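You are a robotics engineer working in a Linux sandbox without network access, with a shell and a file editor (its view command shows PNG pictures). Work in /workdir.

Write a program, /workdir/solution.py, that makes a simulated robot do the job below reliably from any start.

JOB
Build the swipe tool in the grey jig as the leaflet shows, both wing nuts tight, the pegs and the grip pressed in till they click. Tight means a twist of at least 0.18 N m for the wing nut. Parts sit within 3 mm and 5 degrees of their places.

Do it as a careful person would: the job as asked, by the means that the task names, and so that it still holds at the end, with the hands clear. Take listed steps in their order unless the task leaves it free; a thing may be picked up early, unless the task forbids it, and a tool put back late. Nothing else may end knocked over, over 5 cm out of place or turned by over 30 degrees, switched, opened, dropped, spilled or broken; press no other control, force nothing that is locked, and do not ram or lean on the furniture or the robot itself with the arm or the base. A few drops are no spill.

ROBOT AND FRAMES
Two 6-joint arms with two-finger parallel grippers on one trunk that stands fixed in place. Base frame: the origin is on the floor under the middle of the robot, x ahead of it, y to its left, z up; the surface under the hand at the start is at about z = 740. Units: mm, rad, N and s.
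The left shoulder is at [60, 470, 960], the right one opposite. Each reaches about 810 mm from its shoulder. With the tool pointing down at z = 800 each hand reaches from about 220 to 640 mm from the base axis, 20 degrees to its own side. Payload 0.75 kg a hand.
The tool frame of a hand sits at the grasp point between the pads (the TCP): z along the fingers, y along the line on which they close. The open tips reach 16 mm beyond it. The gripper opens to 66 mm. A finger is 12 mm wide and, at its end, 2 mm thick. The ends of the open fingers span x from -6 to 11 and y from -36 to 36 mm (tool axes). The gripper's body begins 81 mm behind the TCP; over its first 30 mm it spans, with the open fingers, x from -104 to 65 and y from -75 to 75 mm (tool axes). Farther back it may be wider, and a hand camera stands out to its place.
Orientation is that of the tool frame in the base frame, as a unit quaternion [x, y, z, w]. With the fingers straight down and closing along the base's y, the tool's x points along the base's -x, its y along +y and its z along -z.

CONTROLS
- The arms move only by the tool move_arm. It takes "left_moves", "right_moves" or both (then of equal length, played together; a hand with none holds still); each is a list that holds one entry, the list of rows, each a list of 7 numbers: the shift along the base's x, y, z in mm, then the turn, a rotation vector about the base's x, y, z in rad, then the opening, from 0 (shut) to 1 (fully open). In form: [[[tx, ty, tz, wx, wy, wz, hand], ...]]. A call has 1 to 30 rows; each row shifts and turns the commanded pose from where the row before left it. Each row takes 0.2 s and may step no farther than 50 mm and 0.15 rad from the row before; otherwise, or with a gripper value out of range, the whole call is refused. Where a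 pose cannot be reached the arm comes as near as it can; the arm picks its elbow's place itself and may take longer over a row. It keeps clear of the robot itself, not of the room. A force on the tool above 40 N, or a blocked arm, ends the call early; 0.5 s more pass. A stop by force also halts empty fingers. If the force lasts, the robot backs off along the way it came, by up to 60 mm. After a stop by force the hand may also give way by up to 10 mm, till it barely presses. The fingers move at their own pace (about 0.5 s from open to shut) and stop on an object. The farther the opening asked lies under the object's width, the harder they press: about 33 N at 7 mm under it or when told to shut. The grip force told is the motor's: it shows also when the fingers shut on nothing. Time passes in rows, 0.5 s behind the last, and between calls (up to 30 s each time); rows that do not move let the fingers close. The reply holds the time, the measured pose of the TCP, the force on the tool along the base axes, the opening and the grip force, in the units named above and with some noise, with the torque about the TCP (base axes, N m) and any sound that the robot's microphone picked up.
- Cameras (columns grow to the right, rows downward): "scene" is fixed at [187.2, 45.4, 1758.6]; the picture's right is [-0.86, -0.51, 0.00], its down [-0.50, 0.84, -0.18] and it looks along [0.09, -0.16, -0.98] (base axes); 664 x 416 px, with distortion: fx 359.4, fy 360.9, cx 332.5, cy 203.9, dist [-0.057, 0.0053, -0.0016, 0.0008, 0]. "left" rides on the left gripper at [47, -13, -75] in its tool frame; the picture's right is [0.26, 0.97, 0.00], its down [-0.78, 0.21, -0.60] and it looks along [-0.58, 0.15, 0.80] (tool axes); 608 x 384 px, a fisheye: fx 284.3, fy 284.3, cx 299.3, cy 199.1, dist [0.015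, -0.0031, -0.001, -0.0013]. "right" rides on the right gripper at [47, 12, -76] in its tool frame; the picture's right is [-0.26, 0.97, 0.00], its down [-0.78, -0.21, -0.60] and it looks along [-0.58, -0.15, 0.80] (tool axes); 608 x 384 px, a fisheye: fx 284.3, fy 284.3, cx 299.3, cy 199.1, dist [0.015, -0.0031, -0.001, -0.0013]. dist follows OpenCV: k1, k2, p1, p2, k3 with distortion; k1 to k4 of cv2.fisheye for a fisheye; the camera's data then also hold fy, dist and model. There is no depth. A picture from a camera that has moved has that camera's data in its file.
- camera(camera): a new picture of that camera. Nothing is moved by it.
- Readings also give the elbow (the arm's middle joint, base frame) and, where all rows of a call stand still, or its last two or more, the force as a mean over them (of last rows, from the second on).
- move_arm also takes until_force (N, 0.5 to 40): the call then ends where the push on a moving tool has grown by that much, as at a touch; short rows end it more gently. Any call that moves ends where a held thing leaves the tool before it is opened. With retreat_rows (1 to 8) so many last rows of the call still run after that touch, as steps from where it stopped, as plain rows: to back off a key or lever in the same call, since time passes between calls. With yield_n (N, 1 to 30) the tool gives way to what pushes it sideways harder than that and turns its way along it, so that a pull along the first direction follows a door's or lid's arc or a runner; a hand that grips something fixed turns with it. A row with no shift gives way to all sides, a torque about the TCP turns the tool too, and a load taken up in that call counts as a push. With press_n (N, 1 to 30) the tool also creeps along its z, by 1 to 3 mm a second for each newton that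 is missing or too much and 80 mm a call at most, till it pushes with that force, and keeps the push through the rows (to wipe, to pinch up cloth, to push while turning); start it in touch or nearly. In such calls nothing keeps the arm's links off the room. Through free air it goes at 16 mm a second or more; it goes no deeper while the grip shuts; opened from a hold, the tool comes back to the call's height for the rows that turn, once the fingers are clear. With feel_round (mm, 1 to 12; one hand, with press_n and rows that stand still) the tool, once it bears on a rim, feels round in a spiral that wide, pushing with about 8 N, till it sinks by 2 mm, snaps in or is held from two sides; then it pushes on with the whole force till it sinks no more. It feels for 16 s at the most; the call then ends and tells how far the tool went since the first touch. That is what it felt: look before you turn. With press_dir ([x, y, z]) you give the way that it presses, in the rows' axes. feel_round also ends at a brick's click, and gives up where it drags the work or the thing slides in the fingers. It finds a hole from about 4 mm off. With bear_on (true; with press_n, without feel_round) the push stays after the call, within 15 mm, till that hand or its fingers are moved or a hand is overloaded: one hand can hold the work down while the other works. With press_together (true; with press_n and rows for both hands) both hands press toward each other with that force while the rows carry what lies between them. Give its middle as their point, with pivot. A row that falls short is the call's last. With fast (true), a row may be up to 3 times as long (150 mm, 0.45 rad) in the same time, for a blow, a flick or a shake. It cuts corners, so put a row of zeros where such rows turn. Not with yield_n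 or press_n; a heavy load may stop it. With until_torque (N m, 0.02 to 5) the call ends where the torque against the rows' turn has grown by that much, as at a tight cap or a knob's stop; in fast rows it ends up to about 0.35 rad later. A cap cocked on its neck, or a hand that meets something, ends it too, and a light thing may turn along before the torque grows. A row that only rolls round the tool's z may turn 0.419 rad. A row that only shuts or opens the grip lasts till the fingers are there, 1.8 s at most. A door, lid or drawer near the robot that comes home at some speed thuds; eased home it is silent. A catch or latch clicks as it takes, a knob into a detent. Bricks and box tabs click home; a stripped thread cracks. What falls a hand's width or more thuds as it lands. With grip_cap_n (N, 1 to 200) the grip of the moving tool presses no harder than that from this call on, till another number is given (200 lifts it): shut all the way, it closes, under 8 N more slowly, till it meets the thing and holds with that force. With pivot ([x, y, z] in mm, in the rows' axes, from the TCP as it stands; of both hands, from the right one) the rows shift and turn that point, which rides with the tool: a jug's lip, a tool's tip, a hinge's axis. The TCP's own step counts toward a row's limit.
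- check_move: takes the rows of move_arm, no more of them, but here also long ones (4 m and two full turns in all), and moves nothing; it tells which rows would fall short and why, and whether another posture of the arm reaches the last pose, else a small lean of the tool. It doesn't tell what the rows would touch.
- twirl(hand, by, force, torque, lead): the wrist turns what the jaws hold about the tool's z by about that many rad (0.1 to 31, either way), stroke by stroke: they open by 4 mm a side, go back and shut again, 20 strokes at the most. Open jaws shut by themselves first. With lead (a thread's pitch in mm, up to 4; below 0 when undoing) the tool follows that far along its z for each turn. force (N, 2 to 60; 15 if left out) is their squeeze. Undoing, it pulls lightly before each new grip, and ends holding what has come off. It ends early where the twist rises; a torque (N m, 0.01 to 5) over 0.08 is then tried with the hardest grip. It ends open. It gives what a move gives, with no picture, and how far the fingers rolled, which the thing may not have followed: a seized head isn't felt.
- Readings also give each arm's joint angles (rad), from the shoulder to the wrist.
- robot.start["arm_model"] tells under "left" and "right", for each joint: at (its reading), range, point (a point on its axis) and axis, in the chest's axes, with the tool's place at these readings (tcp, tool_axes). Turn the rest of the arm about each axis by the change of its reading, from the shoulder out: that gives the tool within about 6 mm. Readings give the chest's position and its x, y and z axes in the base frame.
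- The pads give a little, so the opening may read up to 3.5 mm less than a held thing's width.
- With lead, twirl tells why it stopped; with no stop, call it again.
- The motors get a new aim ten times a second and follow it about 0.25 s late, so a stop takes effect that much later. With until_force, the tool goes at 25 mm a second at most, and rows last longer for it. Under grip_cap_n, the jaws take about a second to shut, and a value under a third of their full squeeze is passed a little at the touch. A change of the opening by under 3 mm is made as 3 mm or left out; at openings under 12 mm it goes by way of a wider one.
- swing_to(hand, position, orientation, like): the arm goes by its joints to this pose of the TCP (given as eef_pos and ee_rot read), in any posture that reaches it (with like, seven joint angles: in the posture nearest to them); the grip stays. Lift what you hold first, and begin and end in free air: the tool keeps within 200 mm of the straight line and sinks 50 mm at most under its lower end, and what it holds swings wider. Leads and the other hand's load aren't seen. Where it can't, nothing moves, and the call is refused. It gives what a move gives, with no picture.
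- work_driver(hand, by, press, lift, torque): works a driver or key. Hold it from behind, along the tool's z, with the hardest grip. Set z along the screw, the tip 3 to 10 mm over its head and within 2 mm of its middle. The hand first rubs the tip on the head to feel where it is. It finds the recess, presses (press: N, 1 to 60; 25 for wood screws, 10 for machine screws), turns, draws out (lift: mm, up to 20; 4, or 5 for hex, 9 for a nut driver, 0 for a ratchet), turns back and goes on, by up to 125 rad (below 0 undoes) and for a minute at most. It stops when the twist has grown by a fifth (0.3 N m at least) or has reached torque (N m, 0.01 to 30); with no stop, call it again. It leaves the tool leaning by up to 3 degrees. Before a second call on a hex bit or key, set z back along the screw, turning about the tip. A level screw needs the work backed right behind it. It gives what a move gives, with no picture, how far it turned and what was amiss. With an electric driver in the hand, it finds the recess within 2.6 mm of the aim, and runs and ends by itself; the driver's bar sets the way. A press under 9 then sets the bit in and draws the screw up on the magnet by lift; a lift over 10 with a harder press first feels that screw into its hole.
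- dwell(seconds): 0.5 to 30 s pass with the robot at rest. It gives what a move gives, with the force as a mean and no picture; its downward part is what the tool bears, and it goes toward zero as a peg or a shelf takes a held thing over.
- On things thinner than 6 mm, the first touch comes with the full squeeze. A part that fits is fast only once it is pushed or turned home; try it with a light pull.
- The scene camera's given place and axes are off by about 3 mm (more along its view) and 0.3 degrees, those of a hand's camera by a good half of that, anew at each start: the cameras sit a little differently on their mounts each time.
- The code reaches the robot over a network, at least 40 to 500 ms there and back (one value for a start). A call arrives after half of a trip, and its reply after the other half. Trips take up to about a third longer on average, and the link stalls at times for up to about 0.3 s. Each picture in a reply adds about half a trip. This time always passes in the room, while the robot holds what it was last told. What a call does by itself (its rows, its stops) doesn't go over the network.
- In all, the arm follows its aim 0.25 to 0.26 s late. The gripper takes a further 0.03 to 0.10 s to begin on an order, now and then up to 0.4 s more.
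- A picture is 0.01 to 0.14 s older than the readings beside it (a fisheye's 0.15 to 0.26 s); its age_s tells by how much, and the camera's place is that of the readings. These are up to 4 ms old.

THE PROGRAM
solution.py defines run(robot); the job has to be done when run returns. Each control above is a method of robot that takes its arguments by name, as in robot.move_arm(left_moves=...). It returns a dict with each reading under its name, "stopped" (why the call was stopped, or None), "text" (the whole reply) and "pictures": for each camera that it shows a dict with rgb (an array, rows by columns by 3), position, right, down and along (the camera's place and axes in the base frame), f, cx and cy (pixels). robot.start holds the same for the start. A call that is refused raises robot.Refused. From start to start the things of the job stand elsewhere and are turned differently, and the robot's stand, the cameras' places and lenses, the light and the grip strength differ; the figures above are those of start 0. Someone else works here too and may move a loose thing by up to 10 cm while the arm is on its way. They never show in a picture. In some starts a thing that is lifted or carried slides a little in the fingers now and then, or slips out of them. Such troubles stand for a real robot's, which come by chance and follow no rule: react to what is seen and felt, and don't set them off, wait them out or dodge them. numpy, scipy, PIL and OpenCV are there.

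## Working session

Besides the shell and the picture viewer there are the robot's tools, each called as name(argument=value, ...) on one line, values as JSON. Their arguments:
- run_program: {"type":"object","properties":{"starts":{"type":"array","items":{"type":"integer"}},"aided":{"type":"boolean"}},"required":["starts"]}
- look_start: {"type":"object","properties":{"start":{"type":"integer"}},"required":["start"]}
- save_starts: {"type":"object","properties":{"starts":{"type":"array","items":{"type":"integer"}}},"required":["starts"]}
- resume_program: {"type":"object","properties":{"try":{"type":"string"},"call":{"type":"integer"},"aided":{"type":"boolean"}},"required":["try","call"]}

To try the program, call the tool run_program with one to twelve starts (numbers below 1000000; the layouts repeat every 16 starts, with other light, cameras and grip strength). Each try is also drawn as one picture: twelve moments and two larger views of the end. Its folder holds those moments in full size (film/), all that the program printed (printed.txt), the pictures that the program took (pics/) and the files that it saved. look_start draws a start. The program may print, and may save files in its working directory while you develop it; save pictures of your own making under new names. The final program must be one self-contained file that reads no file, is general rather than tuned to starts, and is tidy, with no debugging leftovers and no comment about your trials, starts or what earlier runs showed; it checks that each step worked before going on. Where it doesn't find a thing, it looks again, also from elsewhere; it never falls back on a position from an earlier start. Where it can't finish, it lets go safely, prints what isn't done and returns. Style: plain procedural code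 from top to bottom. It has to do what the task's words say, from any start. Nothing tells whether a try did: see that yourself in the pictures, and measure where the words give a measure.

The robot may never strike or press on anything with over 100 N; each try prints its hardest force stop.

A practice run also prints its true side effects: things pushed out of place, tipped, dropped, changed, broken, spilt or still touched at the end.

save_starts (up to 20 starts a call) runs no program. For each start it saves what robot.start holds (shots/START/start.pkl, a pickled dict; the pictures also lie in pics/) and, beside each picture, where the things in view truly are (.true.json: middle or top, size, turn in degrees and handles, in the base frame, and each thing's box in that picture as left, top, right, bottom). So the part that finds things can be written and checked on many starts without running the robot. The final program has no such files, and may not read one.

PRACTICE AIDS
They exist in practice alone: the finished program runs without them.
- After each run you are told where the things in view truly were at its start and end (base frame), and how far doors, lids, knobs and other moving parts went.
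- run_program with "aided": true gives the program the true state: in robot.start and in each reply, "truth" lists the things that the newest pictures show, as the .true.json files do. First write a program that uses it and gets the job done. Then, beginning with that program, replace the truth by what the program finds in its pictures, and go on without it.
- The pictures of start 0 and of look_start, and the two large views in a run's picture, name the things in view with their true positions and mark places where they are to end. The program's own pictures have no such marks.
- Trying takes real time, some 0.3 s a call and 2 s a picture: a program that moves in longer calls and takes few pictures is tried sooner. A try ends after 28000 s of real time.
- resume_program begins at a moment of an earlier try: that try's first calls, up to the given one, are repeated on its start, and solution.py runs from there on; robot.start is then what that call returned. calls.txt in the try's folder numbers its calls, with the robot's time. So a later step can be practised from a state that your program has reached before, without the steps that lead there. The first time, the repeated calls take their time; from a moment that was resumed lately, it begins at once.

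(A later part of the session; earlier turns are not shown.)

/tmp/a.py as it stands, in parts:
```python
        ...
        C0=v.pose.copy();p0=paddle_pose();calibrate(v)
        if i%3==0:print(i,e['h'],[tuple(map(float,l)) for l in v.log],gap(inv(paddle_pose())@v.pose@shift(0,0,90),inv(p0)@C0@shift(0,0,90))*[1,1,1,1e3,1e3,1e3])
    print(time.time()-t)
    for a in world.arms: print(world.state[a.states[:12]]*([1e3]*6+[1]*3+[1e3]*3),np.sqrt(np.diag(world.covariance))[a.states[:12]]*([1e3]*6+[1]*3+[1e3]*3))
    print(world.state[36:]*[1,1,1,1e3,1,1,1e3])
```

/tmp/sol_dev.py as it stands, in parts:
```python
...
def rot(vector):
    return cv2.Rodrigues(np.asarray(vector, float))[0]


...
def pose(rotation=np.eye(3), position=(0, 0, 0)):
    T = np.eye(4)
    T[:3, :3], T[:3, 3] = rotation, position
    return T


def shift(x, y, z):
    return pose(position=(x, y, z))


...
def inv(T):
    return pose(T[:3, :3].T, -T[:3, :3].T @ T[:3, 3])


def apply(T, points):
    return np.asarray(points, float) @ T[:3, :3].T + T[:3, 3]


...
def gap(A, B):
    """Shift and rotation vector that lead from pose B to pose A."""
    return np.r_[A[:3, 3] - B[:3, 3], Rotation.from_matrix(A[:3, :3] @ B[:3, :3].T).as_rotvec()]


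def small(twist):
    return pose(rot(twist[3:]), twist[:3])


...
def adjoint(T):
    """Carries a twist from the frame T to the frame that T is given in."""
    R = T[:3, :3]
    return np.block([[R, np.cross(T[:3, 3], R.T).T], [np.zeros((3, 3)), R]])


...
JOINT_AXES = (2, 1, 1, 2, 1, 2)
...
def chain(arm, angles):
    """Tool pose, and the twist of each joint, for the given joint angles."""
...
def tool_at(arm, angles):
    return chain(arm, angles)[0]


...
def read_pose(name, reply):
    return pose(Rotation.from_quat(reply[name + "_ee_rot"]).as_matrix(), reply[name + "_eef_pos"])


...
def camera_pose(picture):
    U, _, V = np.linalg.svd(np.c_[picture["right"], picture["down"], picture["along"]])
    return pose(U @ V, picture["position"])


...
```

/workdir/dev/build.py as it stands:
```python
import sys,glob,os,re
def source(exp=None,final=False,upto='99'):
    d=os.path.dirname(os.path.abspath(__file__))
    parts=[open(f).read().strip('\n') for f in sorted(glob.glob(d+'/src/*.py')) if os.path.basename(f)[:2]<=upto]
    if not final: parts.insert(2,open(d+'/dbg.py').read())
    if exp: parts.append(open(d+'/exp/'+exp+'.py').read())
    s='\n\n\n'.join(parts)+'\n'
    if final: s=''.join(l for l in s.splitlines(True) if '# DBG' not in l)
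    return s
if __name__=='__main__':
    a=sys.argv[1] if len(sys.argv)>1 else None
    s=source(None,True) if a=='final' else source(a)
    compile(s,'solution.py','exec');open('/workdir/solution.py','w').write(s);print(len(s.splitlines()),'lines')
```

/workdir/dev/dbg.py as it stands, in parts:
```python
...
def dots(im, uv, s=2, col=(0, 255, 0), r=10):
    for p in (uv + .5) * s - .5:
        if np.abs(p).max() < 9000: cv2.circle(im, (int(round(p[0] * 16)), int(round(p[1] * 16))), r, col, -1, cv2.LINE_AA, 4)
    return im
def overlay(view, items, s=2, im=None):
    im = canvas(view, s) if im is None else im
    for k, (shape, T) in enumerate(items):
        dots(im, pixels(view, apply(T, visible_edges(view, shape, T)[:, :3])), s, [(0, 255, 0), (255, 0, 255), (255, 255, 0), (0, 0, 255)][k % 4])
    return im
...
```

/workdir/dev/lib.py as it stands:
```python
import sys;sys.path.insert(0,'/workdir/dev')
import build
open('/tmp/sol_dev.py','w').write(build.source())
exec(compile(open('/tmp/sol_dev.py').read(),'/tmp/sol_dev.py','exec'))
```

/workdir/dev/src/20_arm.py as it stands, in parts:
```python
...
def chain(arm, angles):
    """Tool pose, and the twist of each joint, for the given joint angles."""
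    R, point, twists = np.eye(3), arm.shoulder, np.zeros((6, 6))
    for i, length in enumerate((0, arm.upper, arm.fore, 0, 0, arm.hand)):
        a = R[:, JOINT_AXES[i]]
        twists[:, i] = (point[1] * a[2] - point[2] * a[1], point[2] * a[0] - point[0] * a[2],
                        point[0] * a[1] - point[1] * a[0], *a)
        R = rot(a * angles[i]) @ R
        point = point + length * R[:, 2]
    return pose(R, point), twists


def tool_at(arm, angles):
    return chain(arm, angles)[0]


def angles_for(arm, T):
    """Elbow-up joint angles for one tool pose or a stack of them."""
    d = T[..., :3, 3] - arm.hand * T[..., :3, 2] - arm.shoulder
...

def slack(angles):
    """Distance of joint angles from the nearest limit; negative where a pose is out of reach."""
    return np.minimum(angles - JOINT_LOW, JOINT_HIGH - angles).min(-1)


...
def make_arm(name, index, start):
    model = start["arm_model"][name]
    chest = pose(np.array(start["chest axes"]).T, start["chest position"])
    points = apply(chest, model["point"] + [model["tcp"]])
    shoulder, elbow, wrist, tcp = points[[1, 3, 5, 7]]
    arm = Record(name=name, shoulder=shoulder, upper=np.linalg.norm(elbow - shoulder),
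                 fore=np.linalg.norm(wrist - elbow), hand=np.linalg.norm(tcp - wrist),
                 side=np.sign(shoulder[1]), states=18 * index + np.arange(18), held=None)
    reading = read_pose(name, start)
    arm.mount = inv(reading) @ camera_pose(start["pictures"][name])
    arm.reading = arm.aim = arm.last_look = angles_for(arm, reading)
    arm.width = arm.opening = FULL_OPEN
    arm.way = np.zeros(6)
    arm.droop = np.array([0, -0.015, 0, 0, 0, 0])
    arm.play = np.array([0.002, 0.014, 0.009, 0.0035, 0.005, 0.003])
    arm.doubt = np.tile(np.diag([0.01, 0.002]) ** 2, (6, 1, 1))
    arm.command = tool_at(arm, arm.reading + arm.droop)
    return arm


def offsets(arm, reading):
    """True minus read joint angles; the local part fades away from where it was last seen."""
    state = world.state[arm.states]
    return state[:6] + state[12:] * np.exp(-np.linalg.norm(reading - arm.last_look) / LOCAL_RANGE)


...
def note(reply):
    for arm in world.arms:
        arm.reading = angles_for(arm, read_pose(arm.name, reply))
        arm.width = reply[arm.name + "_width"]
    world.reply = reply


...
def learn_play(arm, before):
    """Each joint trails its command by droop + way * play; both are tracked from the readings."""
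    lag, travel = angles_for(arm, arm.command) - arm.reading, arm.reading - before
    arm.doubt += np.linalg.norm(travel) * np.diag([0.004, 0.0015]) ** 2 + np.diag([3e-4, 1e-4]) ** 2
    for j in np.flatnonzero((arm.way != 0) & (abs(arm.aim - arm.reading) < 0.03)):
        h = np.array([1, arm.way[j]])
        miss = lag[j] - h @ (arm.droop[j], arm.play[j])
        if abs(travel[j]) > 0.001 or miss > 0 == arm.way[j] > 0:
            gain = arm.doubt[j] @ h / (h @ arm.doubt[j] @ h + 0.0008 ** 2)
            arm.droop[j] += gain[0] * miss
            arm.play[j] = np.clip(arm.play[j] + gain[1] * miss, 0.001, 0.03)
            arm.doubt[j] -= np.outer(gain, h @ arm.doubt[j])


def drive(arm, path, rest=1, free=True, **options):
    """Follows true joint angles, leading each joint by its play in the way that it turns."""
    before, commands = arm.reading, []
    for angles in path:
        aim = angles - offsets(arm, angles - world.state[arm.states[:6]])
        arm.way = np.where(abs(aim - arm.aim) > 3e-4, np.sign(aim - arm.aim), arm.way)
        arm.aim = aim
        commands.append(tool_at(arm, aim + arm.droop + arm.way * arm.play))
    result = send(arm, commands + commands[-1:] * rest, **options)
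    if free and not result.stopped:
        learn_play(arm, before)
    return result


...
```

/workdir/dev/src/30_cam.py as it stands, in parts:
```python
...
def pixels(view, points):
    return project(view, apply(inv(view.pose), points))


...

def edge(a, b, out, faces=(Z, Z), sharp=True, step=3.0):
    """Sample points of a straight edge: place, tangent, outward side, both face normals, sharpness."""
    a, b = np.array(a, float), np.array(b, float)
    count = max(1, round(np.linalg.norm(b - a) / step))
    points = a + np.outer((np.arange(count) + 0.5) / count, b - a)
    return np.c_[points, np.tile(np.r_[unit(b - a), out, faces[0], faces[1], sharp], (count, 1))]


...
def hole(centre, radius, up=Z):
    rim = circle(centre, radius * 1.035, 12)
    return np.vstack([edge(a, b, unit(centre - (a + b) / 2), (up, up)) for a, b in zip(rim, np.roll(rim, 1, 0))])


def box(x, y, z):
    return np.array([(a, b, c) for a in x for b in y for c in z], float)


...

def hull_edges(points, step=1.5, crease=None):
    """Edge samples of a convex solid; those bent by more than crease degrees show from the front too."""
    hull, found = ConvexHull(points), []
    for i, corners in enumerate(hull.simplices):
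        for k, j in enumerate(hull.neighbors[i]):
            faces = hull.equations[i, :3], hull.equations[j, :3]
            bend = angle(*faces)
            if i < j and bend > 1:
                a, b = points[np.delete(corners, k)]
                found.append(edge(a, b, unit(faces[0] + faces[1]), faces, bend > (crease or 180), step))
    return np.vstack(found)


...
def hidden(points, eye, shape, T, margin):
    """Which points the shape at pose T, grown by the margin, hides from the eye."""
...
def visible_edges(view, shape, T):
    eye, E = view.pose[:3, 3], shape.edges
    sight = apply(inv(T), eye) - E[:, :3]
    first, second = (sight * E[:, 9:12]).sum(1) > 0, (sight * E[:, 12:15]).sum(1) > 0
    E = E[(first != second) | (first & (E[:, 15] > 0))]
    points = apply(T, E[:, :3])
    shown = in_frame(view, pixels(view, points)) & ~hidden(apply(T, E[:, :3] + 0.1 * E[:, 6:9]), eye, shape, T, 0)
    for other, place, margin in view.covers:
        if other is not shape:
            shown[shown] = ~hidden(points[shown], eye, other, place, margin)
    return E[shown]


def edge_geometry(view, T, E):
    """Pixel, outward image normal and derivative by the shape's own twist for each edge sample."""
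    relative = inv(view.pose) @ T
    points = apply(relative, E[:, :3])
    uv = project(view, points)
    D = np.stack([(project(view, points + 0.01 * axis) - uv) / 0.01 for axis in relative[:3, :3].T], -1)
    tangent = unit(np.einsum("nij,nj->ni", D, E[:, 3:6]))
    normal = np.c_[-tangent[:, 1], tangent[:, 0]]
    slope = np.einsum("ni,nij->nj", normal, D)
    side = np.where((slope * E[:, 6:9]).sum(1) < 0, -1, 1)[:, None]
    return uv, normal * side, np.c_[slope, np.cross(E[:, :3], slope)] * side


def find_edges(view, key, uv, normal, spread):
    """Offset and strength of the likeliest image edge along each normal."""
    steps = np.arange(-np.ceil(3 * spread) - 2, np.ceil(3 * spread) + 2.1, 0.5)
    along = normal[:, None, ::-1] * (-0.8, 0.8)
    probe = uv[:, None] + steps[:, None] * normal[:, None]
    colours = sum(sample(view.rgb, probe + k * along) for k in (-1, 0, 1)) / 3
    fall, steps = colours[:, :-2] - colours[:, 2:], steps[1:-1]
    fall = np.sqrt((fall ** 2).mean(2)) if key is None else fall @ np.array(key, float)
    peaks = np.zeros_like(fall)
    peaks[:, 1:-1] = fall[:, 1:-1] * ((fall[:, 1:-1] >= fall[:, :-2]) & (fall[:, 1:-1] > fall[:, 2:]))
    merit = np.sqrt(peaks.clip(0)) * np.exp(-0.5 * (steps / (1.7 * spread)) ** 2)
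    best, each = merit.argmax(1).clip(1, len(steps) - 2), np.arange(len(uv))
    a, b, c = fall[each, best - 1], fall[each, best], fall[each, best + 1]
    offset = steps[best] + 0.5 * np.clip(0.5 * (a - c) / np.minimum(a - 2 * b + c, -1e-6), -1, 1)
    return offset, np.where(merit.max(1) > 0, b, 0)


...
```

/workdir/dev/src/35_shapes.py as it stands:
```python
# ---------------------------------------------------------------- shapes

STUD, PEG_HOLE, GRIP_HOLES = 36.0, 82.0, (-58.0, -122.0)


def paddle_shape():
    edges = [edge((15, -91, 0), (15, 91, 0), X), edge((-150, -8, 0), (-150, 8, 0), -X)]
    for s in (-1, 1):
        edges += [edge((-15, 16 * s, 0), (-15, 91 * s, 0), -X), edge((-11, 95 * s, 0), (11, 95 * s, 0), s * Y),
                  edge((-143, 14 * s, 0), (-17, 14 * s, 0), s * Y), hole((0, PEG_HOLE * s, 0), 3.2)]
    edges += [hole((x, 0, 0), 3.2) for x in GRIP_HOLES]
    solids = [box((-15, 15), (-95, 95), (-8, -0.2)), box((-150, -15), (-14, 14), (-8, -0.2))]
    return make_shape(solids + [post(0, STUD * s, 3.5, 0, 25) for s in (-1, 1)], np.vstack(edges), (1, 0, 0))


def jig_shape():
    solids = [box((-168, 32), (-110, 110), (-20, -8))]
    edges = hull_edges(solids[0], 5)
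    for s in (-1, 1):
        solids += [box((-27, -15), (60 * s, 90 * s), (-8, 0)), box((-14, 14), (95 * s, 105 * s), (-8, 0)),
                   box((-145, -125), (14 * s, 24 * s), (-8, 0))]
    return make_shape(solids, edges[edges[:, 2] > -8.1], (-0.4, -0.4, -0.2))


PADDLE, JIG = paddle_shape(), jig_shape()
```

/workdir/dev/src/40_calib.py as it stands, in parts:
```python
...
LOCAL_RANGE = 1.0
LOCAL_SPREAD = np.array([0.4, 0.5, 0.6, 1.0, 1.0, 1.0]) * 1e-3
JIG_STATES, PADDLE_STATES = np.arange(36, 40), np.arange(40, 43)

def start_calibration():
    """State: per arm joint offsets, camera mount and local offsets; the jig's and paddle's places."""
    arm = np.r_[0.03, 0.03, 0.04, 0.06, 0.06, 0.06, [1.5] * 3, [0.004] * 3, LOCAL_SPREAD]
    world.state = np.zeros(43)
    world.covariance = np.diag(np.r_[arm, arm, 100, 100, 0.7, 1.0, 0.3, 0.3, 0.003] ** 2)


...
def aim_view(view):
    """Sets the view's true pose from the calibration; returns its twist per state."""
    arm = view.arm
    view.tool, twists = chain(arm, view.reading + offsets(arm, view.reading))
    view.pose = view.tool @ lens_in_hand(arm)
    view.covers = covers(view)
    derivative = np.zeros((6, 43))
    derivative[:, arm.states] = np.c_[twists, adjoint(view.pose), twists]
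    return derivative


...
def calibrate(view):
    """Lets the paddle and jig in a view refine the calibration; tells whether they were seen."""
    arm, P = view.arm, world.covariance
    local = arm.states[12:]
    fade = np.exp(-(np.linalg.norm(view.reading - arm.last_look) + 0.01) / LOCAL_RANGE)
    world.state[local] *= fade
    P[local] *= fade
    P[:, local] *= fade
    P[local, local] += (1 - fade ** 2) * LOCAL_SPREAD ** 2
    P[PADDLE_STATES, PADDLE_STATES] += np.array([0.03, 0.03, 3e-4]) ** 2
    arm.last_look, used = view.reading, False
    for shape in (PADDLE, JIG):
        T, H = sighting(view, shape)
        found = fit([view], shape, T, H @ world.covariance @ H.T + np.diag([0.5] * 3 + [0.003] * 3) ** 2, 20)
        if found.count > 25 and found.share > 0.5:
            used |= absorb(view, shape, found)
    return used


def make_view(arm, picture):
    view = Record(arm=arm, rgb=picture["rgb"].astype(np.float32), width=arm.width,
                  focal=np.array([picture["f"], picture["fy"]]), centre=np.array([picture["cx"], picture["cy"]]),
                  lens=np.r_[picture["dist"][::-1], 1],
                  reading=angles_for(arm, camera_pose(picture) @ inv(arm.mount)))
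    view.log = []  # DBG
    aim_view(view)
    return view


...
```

```bash
cd /workdir/dev && python3 /tmp/b.py 2.0 >/dev/null; cat > /tmp/c.py <<'E'
exec(open('/workdir/dev/lib.py').read())
from scipy.optimize import least_squares
GR=dict(off=(6,[.03,.03,.04,.06,.06,.06]),mount=(6,[1.5]*3+[.004]*3),gain=(6,[.01]*6),sag=(3,[.02]*3),back=(6,[.005]*6),base=(5,[3,3,3,.005,.005]),lens=(2,[2,2]),sin=(12,[.005]*12),skew=(5,[.005]*5),foc=(1,[.005]))
def torque(arm,a):
    T,tw=chain(arm,a);w=T[:3,3]-arm.hand*T[:3,2];c=w+100*T[:3,2]
    el=arm.shoulder+arm.upper*(rot(Z*a[0])@rot(Y*a[1]))[:,2]
    t=np.zeros(6)
    for p,m,n in((c,1.0,6),((w+el)/2,.7,3),(el,.8,2)):
        F=-m*Z;t[:n]+=(tw.T@np.r_[F,np.cross(p,F)])[:n]
    return t
for nm in('004_start3','004_start15'):
  OBS,arms=pickle.load(open(f'/tmp/obs_{nm}.pkl','rb'));A={a['name']:Record(**a) for a in arms}
  D=[]
  for h,a,Zr,I,Q in OBS:
    arm=A[h];d=np.sign(Q[-1]-Q[-2])*([-1,1,1,-1,1,-1] if h=='left' else 1)
    L=np.linalg.cholesky(np.linalg.inv(np.linalg.inv(I)*.3**2+np.diag([.1]*3+[3e-4]*3)**2)).T
    D.append((arm,a,Zr,L,d,torque(arm,a)))
  for groups in(['off','mount'],['off','mount','gain'],['off','mount','sag'],['off','mount','back'],['off','mount','base'],['off','mount','lens'],['off','mount','skew'],['off','mount','foc'],['off','mount','sag','back'],['off','mount','sag','back','gain']):
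    sig=np.concatenate([GR[g][1] for g in groups]);n=len(sig)
    def unpack(x):
        p={g:np.zeros(GR[g][0]) for g in GR};k=0
        for g in groups:p[g]=x[k:k+GR[g][0]];k+=GR[g][0]
        return p
    def res(x,raw=False):
        P={'left':unpack(x[:n]*sig),'right':unpack(x[n:2*n]*sig)};B=pose(rot(Z*x[-1]*.001),(495.5+x[-4],-25+x[-3],759.15+x[-2]));out=[];R=[]
        for arm,a,Zr,L,d,t in D:
            p=P[arm.name];q=a+p['off']+p['gain']*(a-[0,.7,1.2,0,1.2,0])+p['back']*d
            q[[1,2,4]]+=p['sag']*t[[1,2,4]]/[1000,500,100]
            a2=Record(shoulder=arm.shoulder,upper=arm.upper+p['lens'][0],fore=arm.fore+p['lens'][1],hand=arm.hand)
            if 'skew' in groups:
                s=p['skew'];T=pose(rot(Z*q[0])@rot(X*s[0])@rot(Y*q[1]),arm.shoulder)@shift(0,0,arm.upper)@pose(rot([s[1],0,s[2]])@rot(Y*q[2]))@shift(0,0,arm.fore)@pose(rot(Z*q[3])@rot(X*s[3])@rot(Y*q[4])@rot(X*s[4])@rot(Z*q[5]))@shift(0,0,arm.hand)
            else: T=tool_at(a2,q)
            C=pose(rot(np.r_[p['base'][3:],0]),arm.shoulder+p['base'][:3])@shift(*-arm.shoulder)@T@arm.mount@small(p['mount'])
            Z2=Zr.copy();Z2[2,3]*=1+p['foc'][0]
            e=gap(inv(B)@C@Z2,np.eye(4));out.append(L@e);R.append(e)
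        return np.array(R) if raw else np.r_[np.concatenate(out),x[:2*n],x[-4:]/[.5,.5,.5,3]]
    s=least_squares(res,np.zeros(2*n+4),loss='soft_l1',f_scale=2,max_nfev=15)
    R=res(s.x,True)
    print(nm,groups[2:],round(s.cost),np.median(abs(R),0)*1.48*[1,1,1,1e3,1e3,1e3],'jig',s.x[-4:])
    if len(groups)>2: print('    L',(s.x[:n]*sig)[12:]*np.where(sig[12:]<.1,1e3,1),'\n    R',(s.x[n:2*n]*sig)[12:]*np.where(sig[12:]<.1,1e3,1))
E
time python3 /tmp/c.py
```

```text
004_start3 [] 816 [0.2  0.29 0.28 1.97 1.65 1.  ] jig [-2.54  2.5   0.22  2.36]
004_start3 ['gain'] 725 [0.19 0.21 0.23 1.38 1.71 0.85] jig [-3.86  3.25  1.54  4.02]
    L [ 4.51  2.96  0.25 -3.62 -0.16 -0.52] 
    R [-0.54  0.77 -0.02  1.27  1.4   0.01]
004_start3 ['sag'] 798 [0.22 0.31 0.25 1.78 1.82 1.12] jig [-2.69  2.21  0.73  2.  ]
    L [ 2.02 -7.71  0.36] 
    R [ 2.06 -1.28 -1.08]
004_start3 ['back'] 895 [0.18 0.28 0.32 1.93 2.81 1.18] jig [-0.85  0.94  0.03 -0.29]
    L [-0.31  0.36  0.41 -0.38  0.35 -1.1 ] 
    R [-0.    0.04 -0.1  -0.16  0.13 -0.12]
004_start3 ['base'] 471 [0.17 0.21 0.16 1.06 0.92 0.78] jig [-0.18  0.06  0.    0.59]
    L [6.28 0.41 0.28 1.57 9.26] 
    R [ 2.05 -2.75 -0.39  5.43 -2.18]
004_start3 ['lens'] 762 [0.19 0.2  0.23 1.75 1.77 0.84] jig [-4.1   2.09  0.5   3.02]
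    L [-0.63 -0.01] 
    R [-0.87 -0.75]
004_start3 ['skew'] 625 [0.16 0.19 0.29 1.14 1.29 0.63] jig [-2.66  2.7   0.13  1.84]
    L [-2.6   7.48 -3.52  4.45  0.84] 
    R [ 2.46  0.18 -0.13  0.07  0.51]
004_start3 ['foc'] 814 [0.2  0.28 0.26 1.97 1.65 0.99] jig [-2.48  2.46  0.21  2.22]
    L [2.06] 
    R [0.81]
004_start3 ['sag', 'back'] 911 [0.22 0.3  0.28 1.95 2.74 1.03] jig [-0.82  0.88 -0.01 -0.29]
    L [ 1.   -9.67  5.2  -0.03  0.3   0.19 -0.22  0.7  -0.97] 
    R [ 0.55 -0.83  0.11 -0.    0.01 -0.11 -0.17  0.12 -0.13]
004_start3 ['sag', 'back', 'gain'] 712 [0.18 0.23 0.25 1.91 1.9  0.98] jig [-1.34  1.34  0.27 -0.26]
    L [ -2.49 -12.75  12.06  -0.25   0.1    0.12  -0.51   0.52  -0.59   2.05   5.12   1.56  -3.29   4.19  -0.91] 
    R [ 1.93 -4.62 -0.01  0.02  0.01 -0.1  -0.18  0.12 -0.11 -0.67 -1.82 -1.06  1.05 -0.07  0.14]
004_start15 [] 486 [0.28 0.3  0.23 1.01 2.06 0.72] jig [  0.51  -5.51   1.64 -13.55]
004_start15 ['gain'] 1223 [0.39 0.44 0.29 3.99 5.29 2.22] jig [-0.08 -0.18  0.08 -0.16]
    L [ 2.93  1.27 -2.94 -1.9   1.5   0.54] 
    R [-4.6  -1.6   2.24  3.63 -0.79 -0.4 ]
004_start15 ['sag'] 408 [0.21 0.26 0.18 0.9  1.69 0.72] jig [ -0.25  -6.14   2.36 -16.01]
    L [ 0.71  1.84 -0.69] 
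    R [ 3.89 -0.35 -0.57]
004_start15 ['back'] 457 [0.24 0.3  0.18 0.95 2.14 0.75] jig [  0.33  -5.39   1.79 -13.4 ]
    L [-0.09  0.12 -0.01 -0.14  0.46 -0.31] 
    R [ 0.02 -0.02 -0.24  0.2  -0.17 -0.19]
004_start15 ['base'] 231 [0.21 0.19 0.19 0.84 0.98 0.49] jig [-0.01 -0.03  0.07 -3.83]
    L [-5.43  2.35 -0.86  1.14  2.07] 
    R [ 5.98 -1.18 -1.56  6.38 -6.14]
004_start15 ['lens'] 392 [0.2  0.24 0.19 0.86 1.   0.66] jig [ -1.55  -3.43   1.09 -13.13]
    L [-2.37 -1.35] 
    R [ 0.16 -0.03]
004_start15 ['skew'] 364 [0.21 0.26 0.2  0.85 1.17 0.59] jig [  0.76  -6.17   1.45 -17.39]
    L [ 1.16  4.89 -3.79  2.48  0.19] 
    R [ 0.3  -1.15  0.12 -2.06 -0.22]
004_start15 ['foc'] 481 [0.28 0.32 0.22 1.04 2.01 0.75] jig [  0.49  -5.5    1.61 -13.54]
    L [1.14] 
    R [-1.28]
004_start15 ['sag', 'back'] 393 [0.2  0.25 0.21 0.89 1.62 0.65] jig [ -0.27  -6.23   2.58 -16.17]
    L [ 0.61  0.62 -0.24  0.05  0.08 -0.1  -0.16  0.09 -0.28] 
    R [ 3.81 -2.65 -1.64  0.04 -0.09 -0.29  0.19 -0.23 -0.1 ]
004_start15 ['sag', 'back', 'gain'] 331 [0.13 0.2  0.2  0.76 1.52 0.87] jig [ -1.08  -4.23   3.41 -12.96]
    L [-3.62  2.09  3.17  0.01  0.12  0.12 -0.44  0.13  0.11  4.37  4.36 -1.15 -2.01  1.71 -0.35] 
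    R [  4.28 -10.06  -0.94   0.    -0.01  -0.19  -0.01  -0.28  -0.18  -2.12  -2.66  -1.51   3.53   0.14   0.12]
real	1m49.150s
user	2m13.370s
sys	0m0.133s
```

```bash
cd /workdir/dev && python3 - <<'E'
import re
def sub(f,*pairs):
    s=open(f).read()
    for a,b in pairs:
        assert a in s,(f,a)
        s=s.replace(a,b)
    open(f,'w').write(s)
sub('src/20_arm.py',
('"""Tool pose, and the twist of each joint, for the given joint angles."""','"""Nominal tool pose, and the twist of each joint, for the given joint angles."""'),
('''def tool_at(arm, angles):
    return chain(arm, angles)[0]


def angles_for(arm, T):
    """Elbow-up joint angles for one tool pose or a stack of them."""''','''def nominal_pose(arm, angles):
    return chain(arm, angles)[0]


def nominal_angles(arm, T):
    """Elbow-up joint angles for one nominal tool pose or a stack of them."""'''),
('''def slack(angles):''','''def footing(arm):
    """How the whole arm truly stands, against its nominal place."""
    return shift(*arm.shoulder) @ small(world.state[arm.states[18:]]) @ shift(*-arm.shoulder)


def tool_at(arm, angles):
    return footing(arm) @ nominal_pose(arm, angles)


def angles_for(arm, T):
    return nominal_angles(arm, inv(footing(arm)) @ T)


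def slack(angles):'''),
('states=18 * index + np.arange(18)','states=24 * index + np.arange(24)'),
('arm.last_look = angles_for(arm, reading)','arm.last_look = nominal_angles(arm, reading)'),
('tool_at(arm, arm.reading + arm.droop)','nominal_pose(arm, arm.reading + arm.droop)'),
('state[12:] * np.exp','state[12:18] * np.exp'),
('arm.reading = angles_for(arm, read_pose','arm.reading = nominal_angles(arm, read_pose'),
('lag, travel = angles_for(','lag, travel = nominal_angles('),
('commands.append(tool_at(','commands.append(nominal_pose('),
('if abs(travel[j]) > 0.001 or miss > 0 == arm.way[j] > 0:','if travel[j] * arm.way[j] > 0.001 or miss * arm.way[j] > 0:'))
sub('src/40_calib.py',
('np.arange(36, 40), np.arange(40, 43)','np.arange(48, 52), np.arange(52, 55)'),
('[0.4, 0.5, 0.6, 1.0, 1.0, 1.0]','[0.3, 0.4, 0.5, 0.8, 0.8, 0.8]'),
('per arm joint offsets, camera mount and local offsets; the jig\'s and paddle\'s places.','per arm joint offsets, camera mount, local offsets and footing; the jig; the paddle.'),
('[0.004] * 3, LOCAL_SPREAD]','[0.004] * 3, LOCAL_SPREAD, 4, 4, 3,\n                0.007, 0.007, 0.001]'),
('np.zeros(43)','np.zeros(55)'),('(6, 43)','(6, 55)'),('100, 100, 0.7, 1.0','100, 100, 0.1, 1.0'),
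('''    view.tool, twists = chain(arm, view.reading + offsets(arm, view.reading))
''','''    nominal, twists = chain(arm, view.reading + offsets(arm, view.reading))
    view.tool, twists = footing(arm) @ nominal, adjoint(footing(arm)) @ twists
'''),
('adjoint(view.pose), twists]','adjoint(view.pose), twists, adjoint(shift(*arm.shoulder))]'),
('arm.states[12:]','arm.states[12:18]'),
('reading=angles_for(','reading=nominal_angles('))
sub('src/30_cam.py',
('''def edge(a, b, out, faces=(Z, Z), sharp=True, step=3.0):
    """Sample points of a straight edge: place, tangent, outward side, both face normals, sharpness."""''','''def edge(a, b, out, faces=(Z, Z), sharp=True, step=3.0, radius=0.0):
    """Samples of a straight edge: place, tangent, outward side, both face normals, sharpness, rounding."""'''),
('faces[1], sharp], (count','faces[1], sharp, radius], (count'),
('def hull_edges(points, step=1.5, crease=None):','def hull_edges(points, step=1.5, crease=180, radius=0.0):'),
('faces, bend > (crease or 180), step))','faces, bend > crease, step, radius))'),
('''    return uv, normal * side, np.c_[slope, np.cross(E[:, :3], slope)] * side
''','''    uv = uv + normal * side * E[:, 16:] * np.linalg.norm(slope, axis=1, keepdims=True)
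    return uv, normal * side, np.c_[slope, np.cross(E[:, :3], slope)] * side
'''),
('''    fall, steps = colours[:, :-2] - colours[:, 2:], steps[1:-1]
''','''    light = colours ** 2 / (2 * colours.mean((1, 2), keepdims=True) + 20)
    fall, steps = light[:, :-2] - light[:, 2:], steps[1:-1]
'''),
('~hidden(apply(T, E[:, :3] + 0.1 * E[:, 6:9]), eye, shape, T, 0)','~hidden(points, eye, shape, T, -0.05)'))
sub('src/35_shapes.py',
('hole((0, PEG_HOLE * s, 0), 3.2)','hole((0, PEG_HOLE * s, -0.85), 3.35)'),('hole((x, 0, 0), 3.2)','hole((x, 0, -0.85), 3.35)'),
('(-8, -0.2)','(-8, -1)'),
('''    solids = [box((-168, 32), (-110, 110), (-20, -8))]
    edges = hull_edges(solids[0], 5)''','''    solids = [box((-168.25, 33.25), (-110.3, 110.3), (-20, -10.9))]
    edges = hull_edges(solids[0], 5, radius=1.75)'''),
('edges[:, 2] > -8.1','edges[:, 2] > -11'))
s=open('dbg.py').read()
s=s.replace("dots(im, pixels(view, apply(T, visible_edges(view, shape, T)[:, :3])), s,","dots(im, edge_geometry(view, T, visible_edges(view, shape, T))[0], s,")
open('dbg.py','w').write(s)
open('sub.py','w').write('''def sub(f,*pairs):
    f=f if f.startswith('/') else '/workdir/dev/'+f
    s=open(f).read()
    for a,b in pairs:
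        assert a in s,(f,a)
        s=s.replace(a,b)
    open(f,'w').write(s)
''')
E
sed -i 's/world.state\[36:\]/world.state[48:]/; s/if i%3==0:print/if i%6==0:print/' /tmp/a.py; python3 /tmp/a.py | grep -v init
```

```text
6 right [(197.0, 1.0, 0.0), (80.0, 1.0, 0.2)] [-0.02 -0.03 -0.05 -0.15  0.05 -0.12]
12 right [(186.0, 1.0, 0.7), (80.0, 0.98, 0.3)] [-0.16 -0.03 -0.01 -0.    0.5   0.05]
18 right [(230.0, 1.0, 1.3), (53.0, 1.0, 0.6)] [ 0.08 -0.1   0.14 -0.35 -0.28  0.58]
24 right [(165.0, 1.0, 0.8), (52.0, 0.96, 0.2)] [-0.06  0.16  0.14  0.6   0.19 -0.06]
30 right [(197.0, 1.0, 0.8), (87.0, 1.0, 0.8)] [-0.1   0.08  0.07  0.66  0.31 -0.37]
36 right [] [ 0.  0.  0.  0. -0.  0.]
42 right [] [ 0.  0.  0.  0. -0.  0.]
48 right [(170.0, 0.83, 0.6)] [-0.11  0.02 -0.09 -0.16  0.12  0.07]
54 right [(262.0, 1.0, 0.4), (71.0, 0.88, 0.4)] [ 0.08  0.03  0.01 -0.14 -0.3   0.19]
60 left [(151.0, 0.99, 10.8), (53.0, 0.98, 2.4)] [ 1.41  0.75  0.4   1.48 -2.54  4.06]
66 left [(241.0, 1.0, 32.2), (63.0, 0.94, 5.9)] [ 1.78 -0.17  0.22  0.36 -4.78  2.12]
72 left [] [-0.  0. -0.  0.  0. -0.]
78 left [] [ 0.   -0.    0.   -0.01 -0.01  0.  ]
1.1032471656799316
[ -4.09  35.32 -36.55  19.68  50.6    4.39  -1.05   2.11  -2.82   0.28  -2.69  -1.16] [5.25 3.75 1.44 0.69 0.96 4.12 0.25 0.26 0.29 0.62 2.43 3.21]
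[-17.18   0.87   4.71  60.84   0.7   55.12   0.16   0.48   0.6   -0.66  -2.26  -1.39] [5.25 1.61 0.8  0.35 0.51 4.   0.21 0.14 0.14 0.38 2.39 3.18]
[492.54 -25.5  760.     0.89  -0.14  -0.04  -1.14]
6 right [(205.0, 1.0, 3.5), (71.0, 1.0, 2.1)] [ 0.83  0.59  0.43  0.36 -1.04 -0.58]
12 right [(244.0, 1.0, 0.5), (67.0, 1.0, 0.6)] [-0.14  0.05 -0.07 -0.21  0.27 -0.37]
18 right [(261.0, 1.0, 1.0), (95.0, 1.0, 0.9)] [-0.01  0.18  0.14  0.54 -0.25  0.26]
24 right [(127.0, 1.0, 1.3), (45.0, 1.0, 0.3)] [ 0.15 -0.04  0.14 -0.03 -0.5  -0.21]
30 right [(112.0, 1.0, 0.8), (60.0, 1.0, 0.3)] [-0.02 -0.2  -0.14 -0.46  0.28 -0.34]
36 right [] [-0. -0. -0.  0.  0. -0.]
42 right [] [ 0.  0.  0.  0. -0. -0.]
48 right [] [-0. -0. -0. -0.  0.  0.]
54 left [(151.0, 1.0, 1.1), (93.0, 1.0, 0.1)] [ 0.02 -0.02  0.22  0.63  0.04 -0.03]
60 left [(140.0, 1.0, 0.4), (63.0, 1.0, 1.1)] [ 0.06 -0.14 -0.02 -0.19  0.35  0.05]
66 left [] [ 0. -0. -0. -0. -0.  0.]
72 left [(109.0, 0.96, 0.8), (53.0, 1.0, 0.5)] [-0.04 -0.12  0.08 -0.67  0.29  0.36]
0.9878010749816895
[-17.22  -1.91  -4.3   -0.46 -30.25 -22.85  -0.22   1.15   0.13  -1.47   0.69   0.53] [4.97 3.23 1.76 0.5  0.89 4.06 0.23 0.24 0.28 0.57 2.41 3.2 ]
[-28.22   8.44  -0.71  36.17  37.93 -20.8   -0.69  -0.06   1.21   0.04   1.49   1.11] [4.96 1.81 0.77 0.4  0.49 4.02 0.21 0.15 0.17 0.37 2.38 3.18]
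[495.22 -31.37 760.   -16.01  -0.03  -0.01  -0.56]
```

```bash
cd /workdir/dev && sed -i "s/if i%6==0:print/if e['h']=='left' and nm=='004_start3' and v.log:print/; s/\[1,1,1,1e3,1e3,1e3\])$/[1,1,1,1e3,1e3,1e3],v.reading,v.arm.last_look*0+np.sign(e['Q'][-1]-e['Q'][-2]),e['pic']['age_s'])/" /tmp/a.py; python3 /tmp/a.py | head -24
```

```text
init [(np.int64(155), np.float64(0.81), np.float64(1.3))]
init [(np.int64(108), np.float64(1.0), np.float64(1.0))]
init [(np.int64(181), np.float64(1.0), np.float64(1.2))]
init [(np.int64(208), np.float64(1.0), np.float64(0.8))]
init [(np.int64(174), np.float64(1.0), np.float64(4.7))]
init [(np.int64(110), np.float64(1.0), np.float64(9.1))]
59 left [(162.0, 0.92, 18.0), (38.0, 0.97, 3.2)] [-2.34  3.14 -2.1  -0.12  1.22 -6.55] [-1.13  1.02  0.93  0.44  0.84 -0.99] [ 1. -1.  1. -1. -1. -1.] 0.207
60 left [(151.0, 0.99, 10.8), (53.0, 0.98, 2.4)] [ 1.41  0.75  0.4   1.48 -2.54  4.06] [-0.86  0.91  1.21 -0.4   0.46 -0.01] [-1. -1.  1.  1. -1. -1.] 0.201
61 left [(121.0, 1.0, 10.2), (80.0, 1.0, 8.2)] [ 0.58 -0.79 -0.58 -0.5   1.78 -2.92] [-1.    1.29  0.21  0.35  1.54 -1.82] [-1.  1. -1.  1.  1.  1.] 0.23
62 left [(91.0, 0.63, 1.8)] [ 0.08 -0.36  0.31 -0.74 -0.5  -0.73] [-0.84  0.75  1.5  -0.3   0.34 -2.22] [-1. -1.  1.  1. -1. -1.] 0.23
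63 left [(193.0, 1.0, 34.4), (98.0, 0.94, 3.0)] [-0.77 -1.12  0.11 -5.69 -0.01 -0.86] [-0.97  1.01  0.73 -0.03  1.03 -2.46] [ 1.  1. -1. -1.  1.  1.] 0.207
65 left [(206.0, 1.0, 38.6), (65.0, 0.88, 10.0)] [-0.23  1.76 -1.38  3.79  3.99  0.92] [-1.14  0.79  1.36  0.79  0.75 -1.99] [ 1.  1. -1.  1.  1.  1.] 0.202
66 left [(241.0, 1.0, 32.2), (63.0, 0.94, 5.9)] [ 1.78 -0.17  0.22  0.36 -4.78  2.12] [-0.72  1.12  0.5  -0.33  1.53  0.44] [-1.  1. -1.  1.  1. -1.] 0.22
68 left [(153.0, 0.99, 2.2), (54.0, 1.0, 2.7)] [ 0.13 -0.27  0.27  0.05 -1.26  0.04] [-0.77  1.13  0.55 -0.16  1.35 -0.68] [-1. -1.  1.  1. -1. -1.] 0.207
69 left [(175.0, 1.0, 21.3), (78.0, 0.99, 2.6)] [ 1.03  0.4   0.26  0.3  -3.51  0.59] [-0.93  1.04  0.78  0.01  1.26  0.3 ] [ 1. -1.  1. -1. -1. -1.] 0.23
70 left [(203.0, 1.0, 13.8), (29.0, 1.0, 2.0)] [ 0.83 -0.17  0.35 -1.54  0.76  0.1 ] [-1.06  0.97  1.11  0.33  0.57  0.08] [ 1.  1.  1. -1. -1.  1.] 0.211
77 left [(194.0, 1.0, 30.9), (56.0, 1.0, 0.2)] [-1.74  1.35 -1.67  4.74  1.85 -0.93] [-0.64  0.61  1.47  0.13  0.84  0.76] [ 1.  1. -1.  1.  1. -1.] 0.225
80 left [(147.0, 0.94, 10.3), (44.0, 0.88, 1.7)] [-0.7   0.5  -0.73  2.41  0.73  0.74] [-0.32  0.81  1.19 -0.4   1.24  1.1 ] [-1.  1. -1.  1.  1. -1.] 0.226
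1.065767765045166
[ -4.09  35.32 -36.55  19.68  50.6    4.39  -1.05   2.11  -2.82   0.28  -2.69  -1.16] [5.25 3.75 1.44 0.69 0.96 4.12 0.25 0.26 0.29 0.62 2.43 3.21]
[-17.18   0.87   4.71  60.84   0.7   55.12   0.16   0.48   0.6   -0.66  -2.26  -1.39] [5.25 1.61 0.8  0.35 0.51 4.   0.21 0.14 0.14 0.38 2.39 3.18]
[492.54 -25.5  760.     0.89  -0.14  -0.04  -1.14]
init [(np.int64(194), np.float64(1.0), np.float64(0.5))]
init [(np.int64(238), np.float64(1.0), np.float64(1.5))]
```

```bash
cd /workdir/dev && cat > /tmp/c.py <<'E'
exec(open('/workdir/dev/lib.py').read())
def torque(arm,a):
    T,tw=chain(arm,a);w=T[:3,3]-arm.hand*T[:3,2];c=w+100*T[:3,2]
    el=arm.shoulder+arm.upper*(rot(Z*a[0])@rot(Y*a[1]))[:,2]
    t=np.zeros(6)
    for p,m,n in((c,1.0,6),((w+el)/2,.7,3),(el,.8,2)):
        F=-m*Z;t[:n]+=(tw.T@np.r_[F,np.cross(p,F)])[:n]
    return t
def frames(arm,a):
    R,p,out=np.eye(3),arm.shoulder,[]
    for i,l in enumerate((0,arm.upper,arm.fore,0,0,arm.hand)):
        R=rot(R[:,JOINT_AXES[i]]*a[i])@R;p=p+l*R[:,2];out.append(pose(R,p))
    return out
for nm in('004_start3','004_start15'):
  OBS,arms=pickle.load(open(f'/tmp/obs_{nm}.pkl','rb'));A={a['name']:Record(**a) for a in arms}
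  for name,arm in A.items():
    D=[o for o in OBS if o[0]==name];x=np.zeros(18);B=shift(495.5,-25,759.15)
    for it in range(5):
        y=[];G={k:[] for k in'core gain sag back skew lens sin sin2 foc'.split()}
        for h,a,Zr,I,Q in D:
            L=np.linalg.cholesky(np.linalg.inv(np.linalg.inv(I)*.3**2+np.diag([.08]*3+[3e-4]*3)**2)).T
            F=shift(*arm.shoulder)@small(x[12:])@shift(*-arm.shoulder);T,tw=chain(arm,a+x[:6]);C=F@T@arm.mount@small(x[6:12])
            M=L@adjoint(inv(B));tw=M@adjoint(F)@tw
            y.append(-L@gap(inv(B)@C@Zr,np.eye(4)));d=np.sign(Q[-1]-Q[-2])*([-1,1,1,-1,1,-1] if h=='left' else 1)
            G['core'].append(np.c_[tw,M@adjoint(C),M@adjoint(shift(*arm.shoulder))])
            G['gain'].append(tw*(a-[0,.7,1.2,0,1.2,0]));G['back'].append(tw*d);G['sag'].append((tw*torque(arm,a)/[1,1000,500,100,100,1])[:,1:5])
            fr=[M@adjoint(F@f) for f in frames(arm,a+x[:6])[:5]]
            G['skew'].append(np.hstack([f[:,3:] for f in fr]));G['lens'].append(np.hstack([f[:,:3] for f in fr]))
            G['sin'].append(np.c_[tw*np.sin(a),tw*np.cos(a)]);G['sin2'].append(np.c_[tw*np.sin(2*a),tw*np.cos(2*a)]);G['foc'].append((M@adjoint(C))[:,2:3]*Zr[2,3])
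        y=np.concatenate(y);G={k:np.vstack(v) for k,v in G.items()};s0=np.r_[.03,.03,.04,.06,.06,.06,[1.5]*3,[.004]*3,5,5,4,.008,.008,.008]
        J=G['core'];dx=np.linalg.solve(J.T@J+np.diag(1/s0**2),J.T@y-x/s0**2);x+=dx
    y=y+J@(x-dx);print(nm,name,len(D),x*np.where(s0<.1,1e3,1))
    def ml(gs):
        J=np.hstack([G['core']*s0]+[G[g]*s for g,s in gs]);H=J.T@J+np.eye(J.shape[1]);z=np.linalg.solve(H,J.T@y)
        return ((y-J@z)**2).sum()+z@z+np.linalg.slogdet(H)[1],((y-J@z)**2).mean(),z[18:]*(gs[0][1] if gs else 1)
    print('   none',np.round(ml([])[:2],1))
    for g in list(G)[1:]:
        r=min([(ml([(g,s*(300 if g=='lens' else 1))]),s) for s in(.0003,.001,.003,.01)],key=lambda r:r[0][0]);print('  ',g,r[1],np.round(r[0][:2],1),(r[0][2]*(1 if g=='lens' else 1e3)).round(1))
E
time python3 /tmp/c.py
```

```text
004_start3 left 19 [ -1.36  11.27 -22.59  19.44  48.98   8.21  -0.4    1.1   -1.74  -0.67  -1.02  -0.54   3.98   1.33   0.89   0.14   8.9   -0.1 ]
   none [3427.5   28.8]
   gain 0.01 [2918.8   23.9] [-3.9 10.4 10.2  3.6  6.6 -1.2]
   sag 0.01 [2859.5   23.5] [  0.2 -32.4   2.    3.5]
   back 0.0003 [3239.8   26.9] [ 0.1  0.  -0.2  0.4  0.5 -0.6]
   skew 0.003 [2733.    22.3] [-3.1  0.2 -0.   0.8 -0.1  5.  -3.3  4.1  0.1  4.3  0.1  0.1  2.4  0.1  0. ]
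   lens 0.01 [2447.5   19.5] [-11.2   0.2  -1.    0.9   0.2   4.9  -5.5   0.2   1.8   2.2  -0.7   1.8  -0.7  -0.7  -2.5]
   sin 0.01 [1811.    13.9] [  7.2 -16.1  -3.1  -3.8   2.5  -1.4 -14.6 -14.2 -11.4  -6.9  -4.2  -0.6]
   sin2 0.003 [1655.3   12.6] [ 4.9 -3.4 -4.5 -1.7 -0.3 -0.2 -1.9 -0.6 -3.9 -1.6 -3.1 -0.6]
   foc 0.003 [3393.4   28.4] [4.4]
004_start3 right 43 [-16.83   2.16   4.4   60.81   0.55  55.13   0.15   0.5    0.63  -0.64  -2.27  -1.45   1.94  -2.58  -0.32   5.64  -2.3   -1.2 ]
   none [575.1   1.6]
   gain 0.0003 [565.9   1.5] [-0.  -0.2  0.1 -0.1  0.3  0.2]
   sag 0.0003 [570.6   1.6] [-0.2 -0.3  0.1 -0.4]
   back 0.0003 [555.5   1.4] [ 0.1  0.  -0.1 -0.1  0.1  0.1]
   skew 0.0003 [558.6   1.5] [ 0.2  0.  -0.   0.5  0.   0.1  0.   0.2  0.   0.3  0.   0.  -0.1  0.   0. ]
   lens 0.0003 [569.3   1.5] [-0.   0.  -0.   0.   0.  -0.1  0.   0.   0.  -0.1  0.   0.  -0.1  0.   0. ]
   sin 0.0003 [568.4   1.5] [-0.2 -0.  -0.1 -0.1  0.4  0.3 -0.2  0.3 -0.1  0.2 -0.2  0.1]
   sin2 0.0003 [562.9   1.4] [-0.5  0.4 -0.  -0.   0.2  0.1  0.1  0.2  0.2  0.2 -0.3  0.2]
   foc 0.001 [568.4   1.6] [1.3]
004_start15 left 19 [ -0.66  -1.88  -4.44  -0.36 -29.89 -22.69  -0.15   1.11  -0.03  -1.99   0.52   0.33  -7.35   0.69  -0.92   1.82   2.81  -0.05]
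   none [352.2   1.8]
   gain 0.0003 [340.2   1.6] [ 0.5 -0.1  0.   0.2  0.1 -0.3]
   sag 0.001 [349.1   1.7] [-1.2 -0.  -0.4  0.4]
   back 0.0003 [351.5   1.6] [ 0.   0.  -0.1 -0.2  0.  -0.2]
   skew 0.001 [344.5   1.6] [ 0.1 -0.  -0.   0.3 -0.   0.2 -0.   1.8 -0.   0.6 -0.  -0.   0.3 -0.  -0. ]
   lens 0.001 [345.6   1.6] [ 0.3  0.  -0.   0.   0.   0.2 -0.7  0.   0.   0.2 -0.1  0.   0.  -0.1 -0. ]
   sin 0.0003 [340.6   1.6] [ 0.4 -0.1 -0.2  0.2 -0.  -0.3  0.4  0.1 -0.1 -0.1 -0.2 -0.1]
   sin2 0.0003 [342.    1.6] [-0.  -0.  -0.   0.1 -0.2 -0.2  0.6  0.1  0.1 -0.1 -0.  -0.1]
   foc 0.0003 [352.3   1.8] [0.1]
004_start15 right 35 [-10.11   9.56  -0.67  36.61  37.93 -19.96  -0.69   0.12   1.04   0.09   1.36   1.19   7.55  -2.73  -1.86   7.28  -6.66  -0.72]
   none [708.7   2.6]
   gain 0.0003 [714.5   2.6] [-0.1  0.1  0.1  0.1 -0.1  0. ]
   sag 0.0003 [708.6   2.6] [ 0.2 -0.1  0.1  0.2]
   back 0.0003 [712.2   2.5] [-0.  -0.  -0.1 -0.  -0.2 -0.1]
   skew 0.001 [563.1   1.8] [-1.3  0.  -0.  -0.1 -0.  -0.3 -2.3  0.1  0.   0.4  0.   0.  -1.3  0.  -0. ]
   lens 0.001 [628.    2.1] [-0.4 -0.4 -0.   0.  -0.4 -0.2  0.  -0.4  0.1  0.1  0.2  0.1  0.4  0.2  0. ]
   sin 0.0003 [712.9   2.6] [ 0.1  0.2  0.3  0.1 -0.1  0.   0.3  0.  -0.   0.  -0.   0.1]
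   sin2 0.0003 [703.    2.5] [ 0.7  0.3  0.   0.1 -0.3  0.   0.  -0.3 -0.3 -0.   0.1  0.2]
   foc 0.003 [697.5   2.5] [-2.2]
real	0m0.980s
user	0m1.028s
sys	0m0.078s
```

```bash
cd /workdir/dev && cat >> /tmp/c.py <<'E'
    if (nm,name)==('004_start3','left'):
        J=G['core']*s0;w=np.ones(len(D))
        for it in range(30):
            W=np.repeat(w,6);z=np.linalg.solve(J.T@(J*W[:,None])+np.eye(18),J.T@(W*y));r=(y-J@z).reshape(-1,6);w=1/(1+(r**2).sum(1)/20)**1.5
        for k,o in enumerate(D):
            Jk=G['core'][6*k:6*k+6,:6];dq=np.linalg.solve(Jk.T@Jk+np.eye(6)/.005**2,Jk.T@r[k])
            print(k,round((r[k]**2).sum()),(dq*1e3).round(1),o[1],torque(arm,o[1])[3:5].round(),len(o[4]))
E
python3 /tmp/c.py | sed -n 11,29p; grep -c . /workdir/runs/004_start3/printed.txt; head -20 /workdir/runs/004_start3/printed.txt
```

```text
0 5729 [ 0.5  1.7  1.2 -5.5 14.2 -0.3] [-0.8   1.38  0.   -0.05  1.7   1.01] [5. 6.] 17
1 12 [ 0.5 -0.4  0.2 -0.1  0.1  0.4] [-0.91  1.04  0.59 -0.04  1.47 -1.22] [4. 4.] 19
2 28 [-0.5 -0.1 -1.   1.1  0.9 -0.6] [-0.95  1.06  0.68  0.11  1.4  -1.84] [-10.   0.] 6
3 4 [ 0.2  0.7 -1.1 -0.9  0.6  0.7] [-1.13  1.02  0.93  0.44  0.84 -0.99] [-29.  28.] 12
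4 45 [ 0.3  1.1 -1.8 -2.8  0.5  3.3] [-0.86  0.91  1.21 -0.4   0.46 -0.01] [15. 47.] 5
5 1075 [ 0.1  0.7  4.3 -0.   3.2 -1. ] [-1.    1.29  0.21  0.35  1.54 -1.82] [-34.  10.] 13
6 29 [-0.6  0.5 -0.5  0.9 -0.9  0.6] [-0.84  0.75  1.5  -0.3   0.34 -2.22] [ 8. 49.] 11
7 11 [ 0.4 -2.2  4.6 -1.  -3.7  1.6] [-0.97  1.01  0.73 -0.03  1.03 -2.46] [ 2. 36.] 5
8 28 [-0.1  0.6  1.2  3.1 -1.2 -3.8] [-1.03  0.75  1.49  0.72  0.55 -1.19] [-27.  18.] 18
9 6 [-0.1 -0.3 -0.3 -0.5  0.7  1.3] [-1.14  0.79  1.36  0.79  0.75 -1.99] [-41.   6.] 7
10 4 [-0.1 -1.   1.5  0.5 -0.6 -0.5] [-0.72  1.12  0.5  -0.33  1.53  0.44] [32. -1.] 15
11 2 [-0.5 -0.4  0.3  0.8  0.1 -0.9] [-0.77  1.13  0.55 -0.16  1.35 -0.68] [16. 11.] 18
12 9 [ 0.1  0.9 -1.1 -0.4  0.1  0.6] [-0.93  1.04  0.78  0.01  1.26  0.3 ] [-1.  6.] 11
13 64 [-0.2 -0.1  0.9 -2.1 -1.4  1.6] [-1.06  0.97  1.11  0.33  0.57  0.08] [-15.  43.] 6
14 4 [ 0.  -0.4  0.8  0.2 -0.2 -0.5] [-1.08  0.86  1.09  0.49  1.04 -0.92] [-38.  10.] 10
15 4 [-0.3  0.6 -1.1 -0.2  1.3 -1.3] [-0.55  0.73  1.24 -0.17  1.06  0.62] [14. 10.] 26
16 3 [-0.3 -1.5  0.8  0.6  2.1 -1.3] [-0.58  0.58  1.69  0.24  0.54  0.57] [-9. 30.] 5
17 6 [ 0.6  0.7  0.5 -1.4 -2.8  1.6] [-0.64  0.61  1.47  0.13  0.84  0.76] [-8. 22.] 3
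18 16 [-0.2 -2.8  1.1  2.5  1.4 -3.9] [-0.32  0.81  1.19 -0.4   1.24  1.1 ] [ 34. -12.] 16
0
```

```bash
cd /workdir/dev && cat > /tmp/c.py <<'E'
exec(open('/workdir/dev/lib.py').read())
for nm in('004_start3','004_start15'):
    LOG,st=pickle.load(open(f'/workdir/runs/{nm}/log.pkl','rb'))
    for h in('left','right'):
        m=st['arm_model'][h];chest=pose(np.array(st["chest axes"]).T, st["chest position"])
        U,_,V=np.linalg.svd(np.array(m['tool_axes']).T);T0=chest@pose(U@V,m['tcp'])
        M0=inv(read_pose(h,st))@camera_pose(st['pictures'][h]);M1=inv(T0)@camera_pose(st['pictures'][h])
        G=np.array([gap(inv(read_pose(h,e['r']))@camera_pose(e['pic']),M0) for e in LOG if 'pic' in e and e['h']==h])*[1,1,1,1e3,1e3,1e3]
        print(nm,h,M0[:3,3],'model',gap(M1,M0)*[1,1,1,1e3,1e3,1e3],'mean',np.median(G,0),'sd',G.std(0))
    print(np.array([e['r']['chest position'] for e in LOG]).std(0))
E
python3 /tmp/c.py
```

```text
004_start3 left [ 47.17 -12.92 -75.32] model [-0.18 -0.11 -0.39 -0.65 -0.15  0.74] mean [-0.07  0.08 -0.2  -0.54  0.17  0.7 ] sd [0.54 0.39 0.56 1.86 1.23 0.95]
004_start3 right [ 47.18  11.74 -75.36] model [-0.25 -0.1  -0.13  0.05  0.7   0.05] mean [ 0.21  0.37 -0.13  0.47  0.63  0.04] sd [0.62 0.44 0.3  1.15 0.84 0.86]
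[0. 0. 0.]
004_start15 left [ 46.41 -12.58 -75.59] model [ 0.17  0.08 -0.07  0.54 -0.76  0.85] mean [ 0.41  0.23  0.03  0.47 -1.19  0.76] sd [0.24 0.49 0.28 1.34 1.37 1.16]
004_start15 right [ 46.2   12.63 -75.42] model [ 0.1  -0.03 -0.   -0.15 -0.   -0.35] mean [ 0.56  0.19  0.07 -0.94 -0.03 -0.51] sd [0.43 0.6  0.3  1.06 1.57 1.09]
[0. 0. 0.]
```

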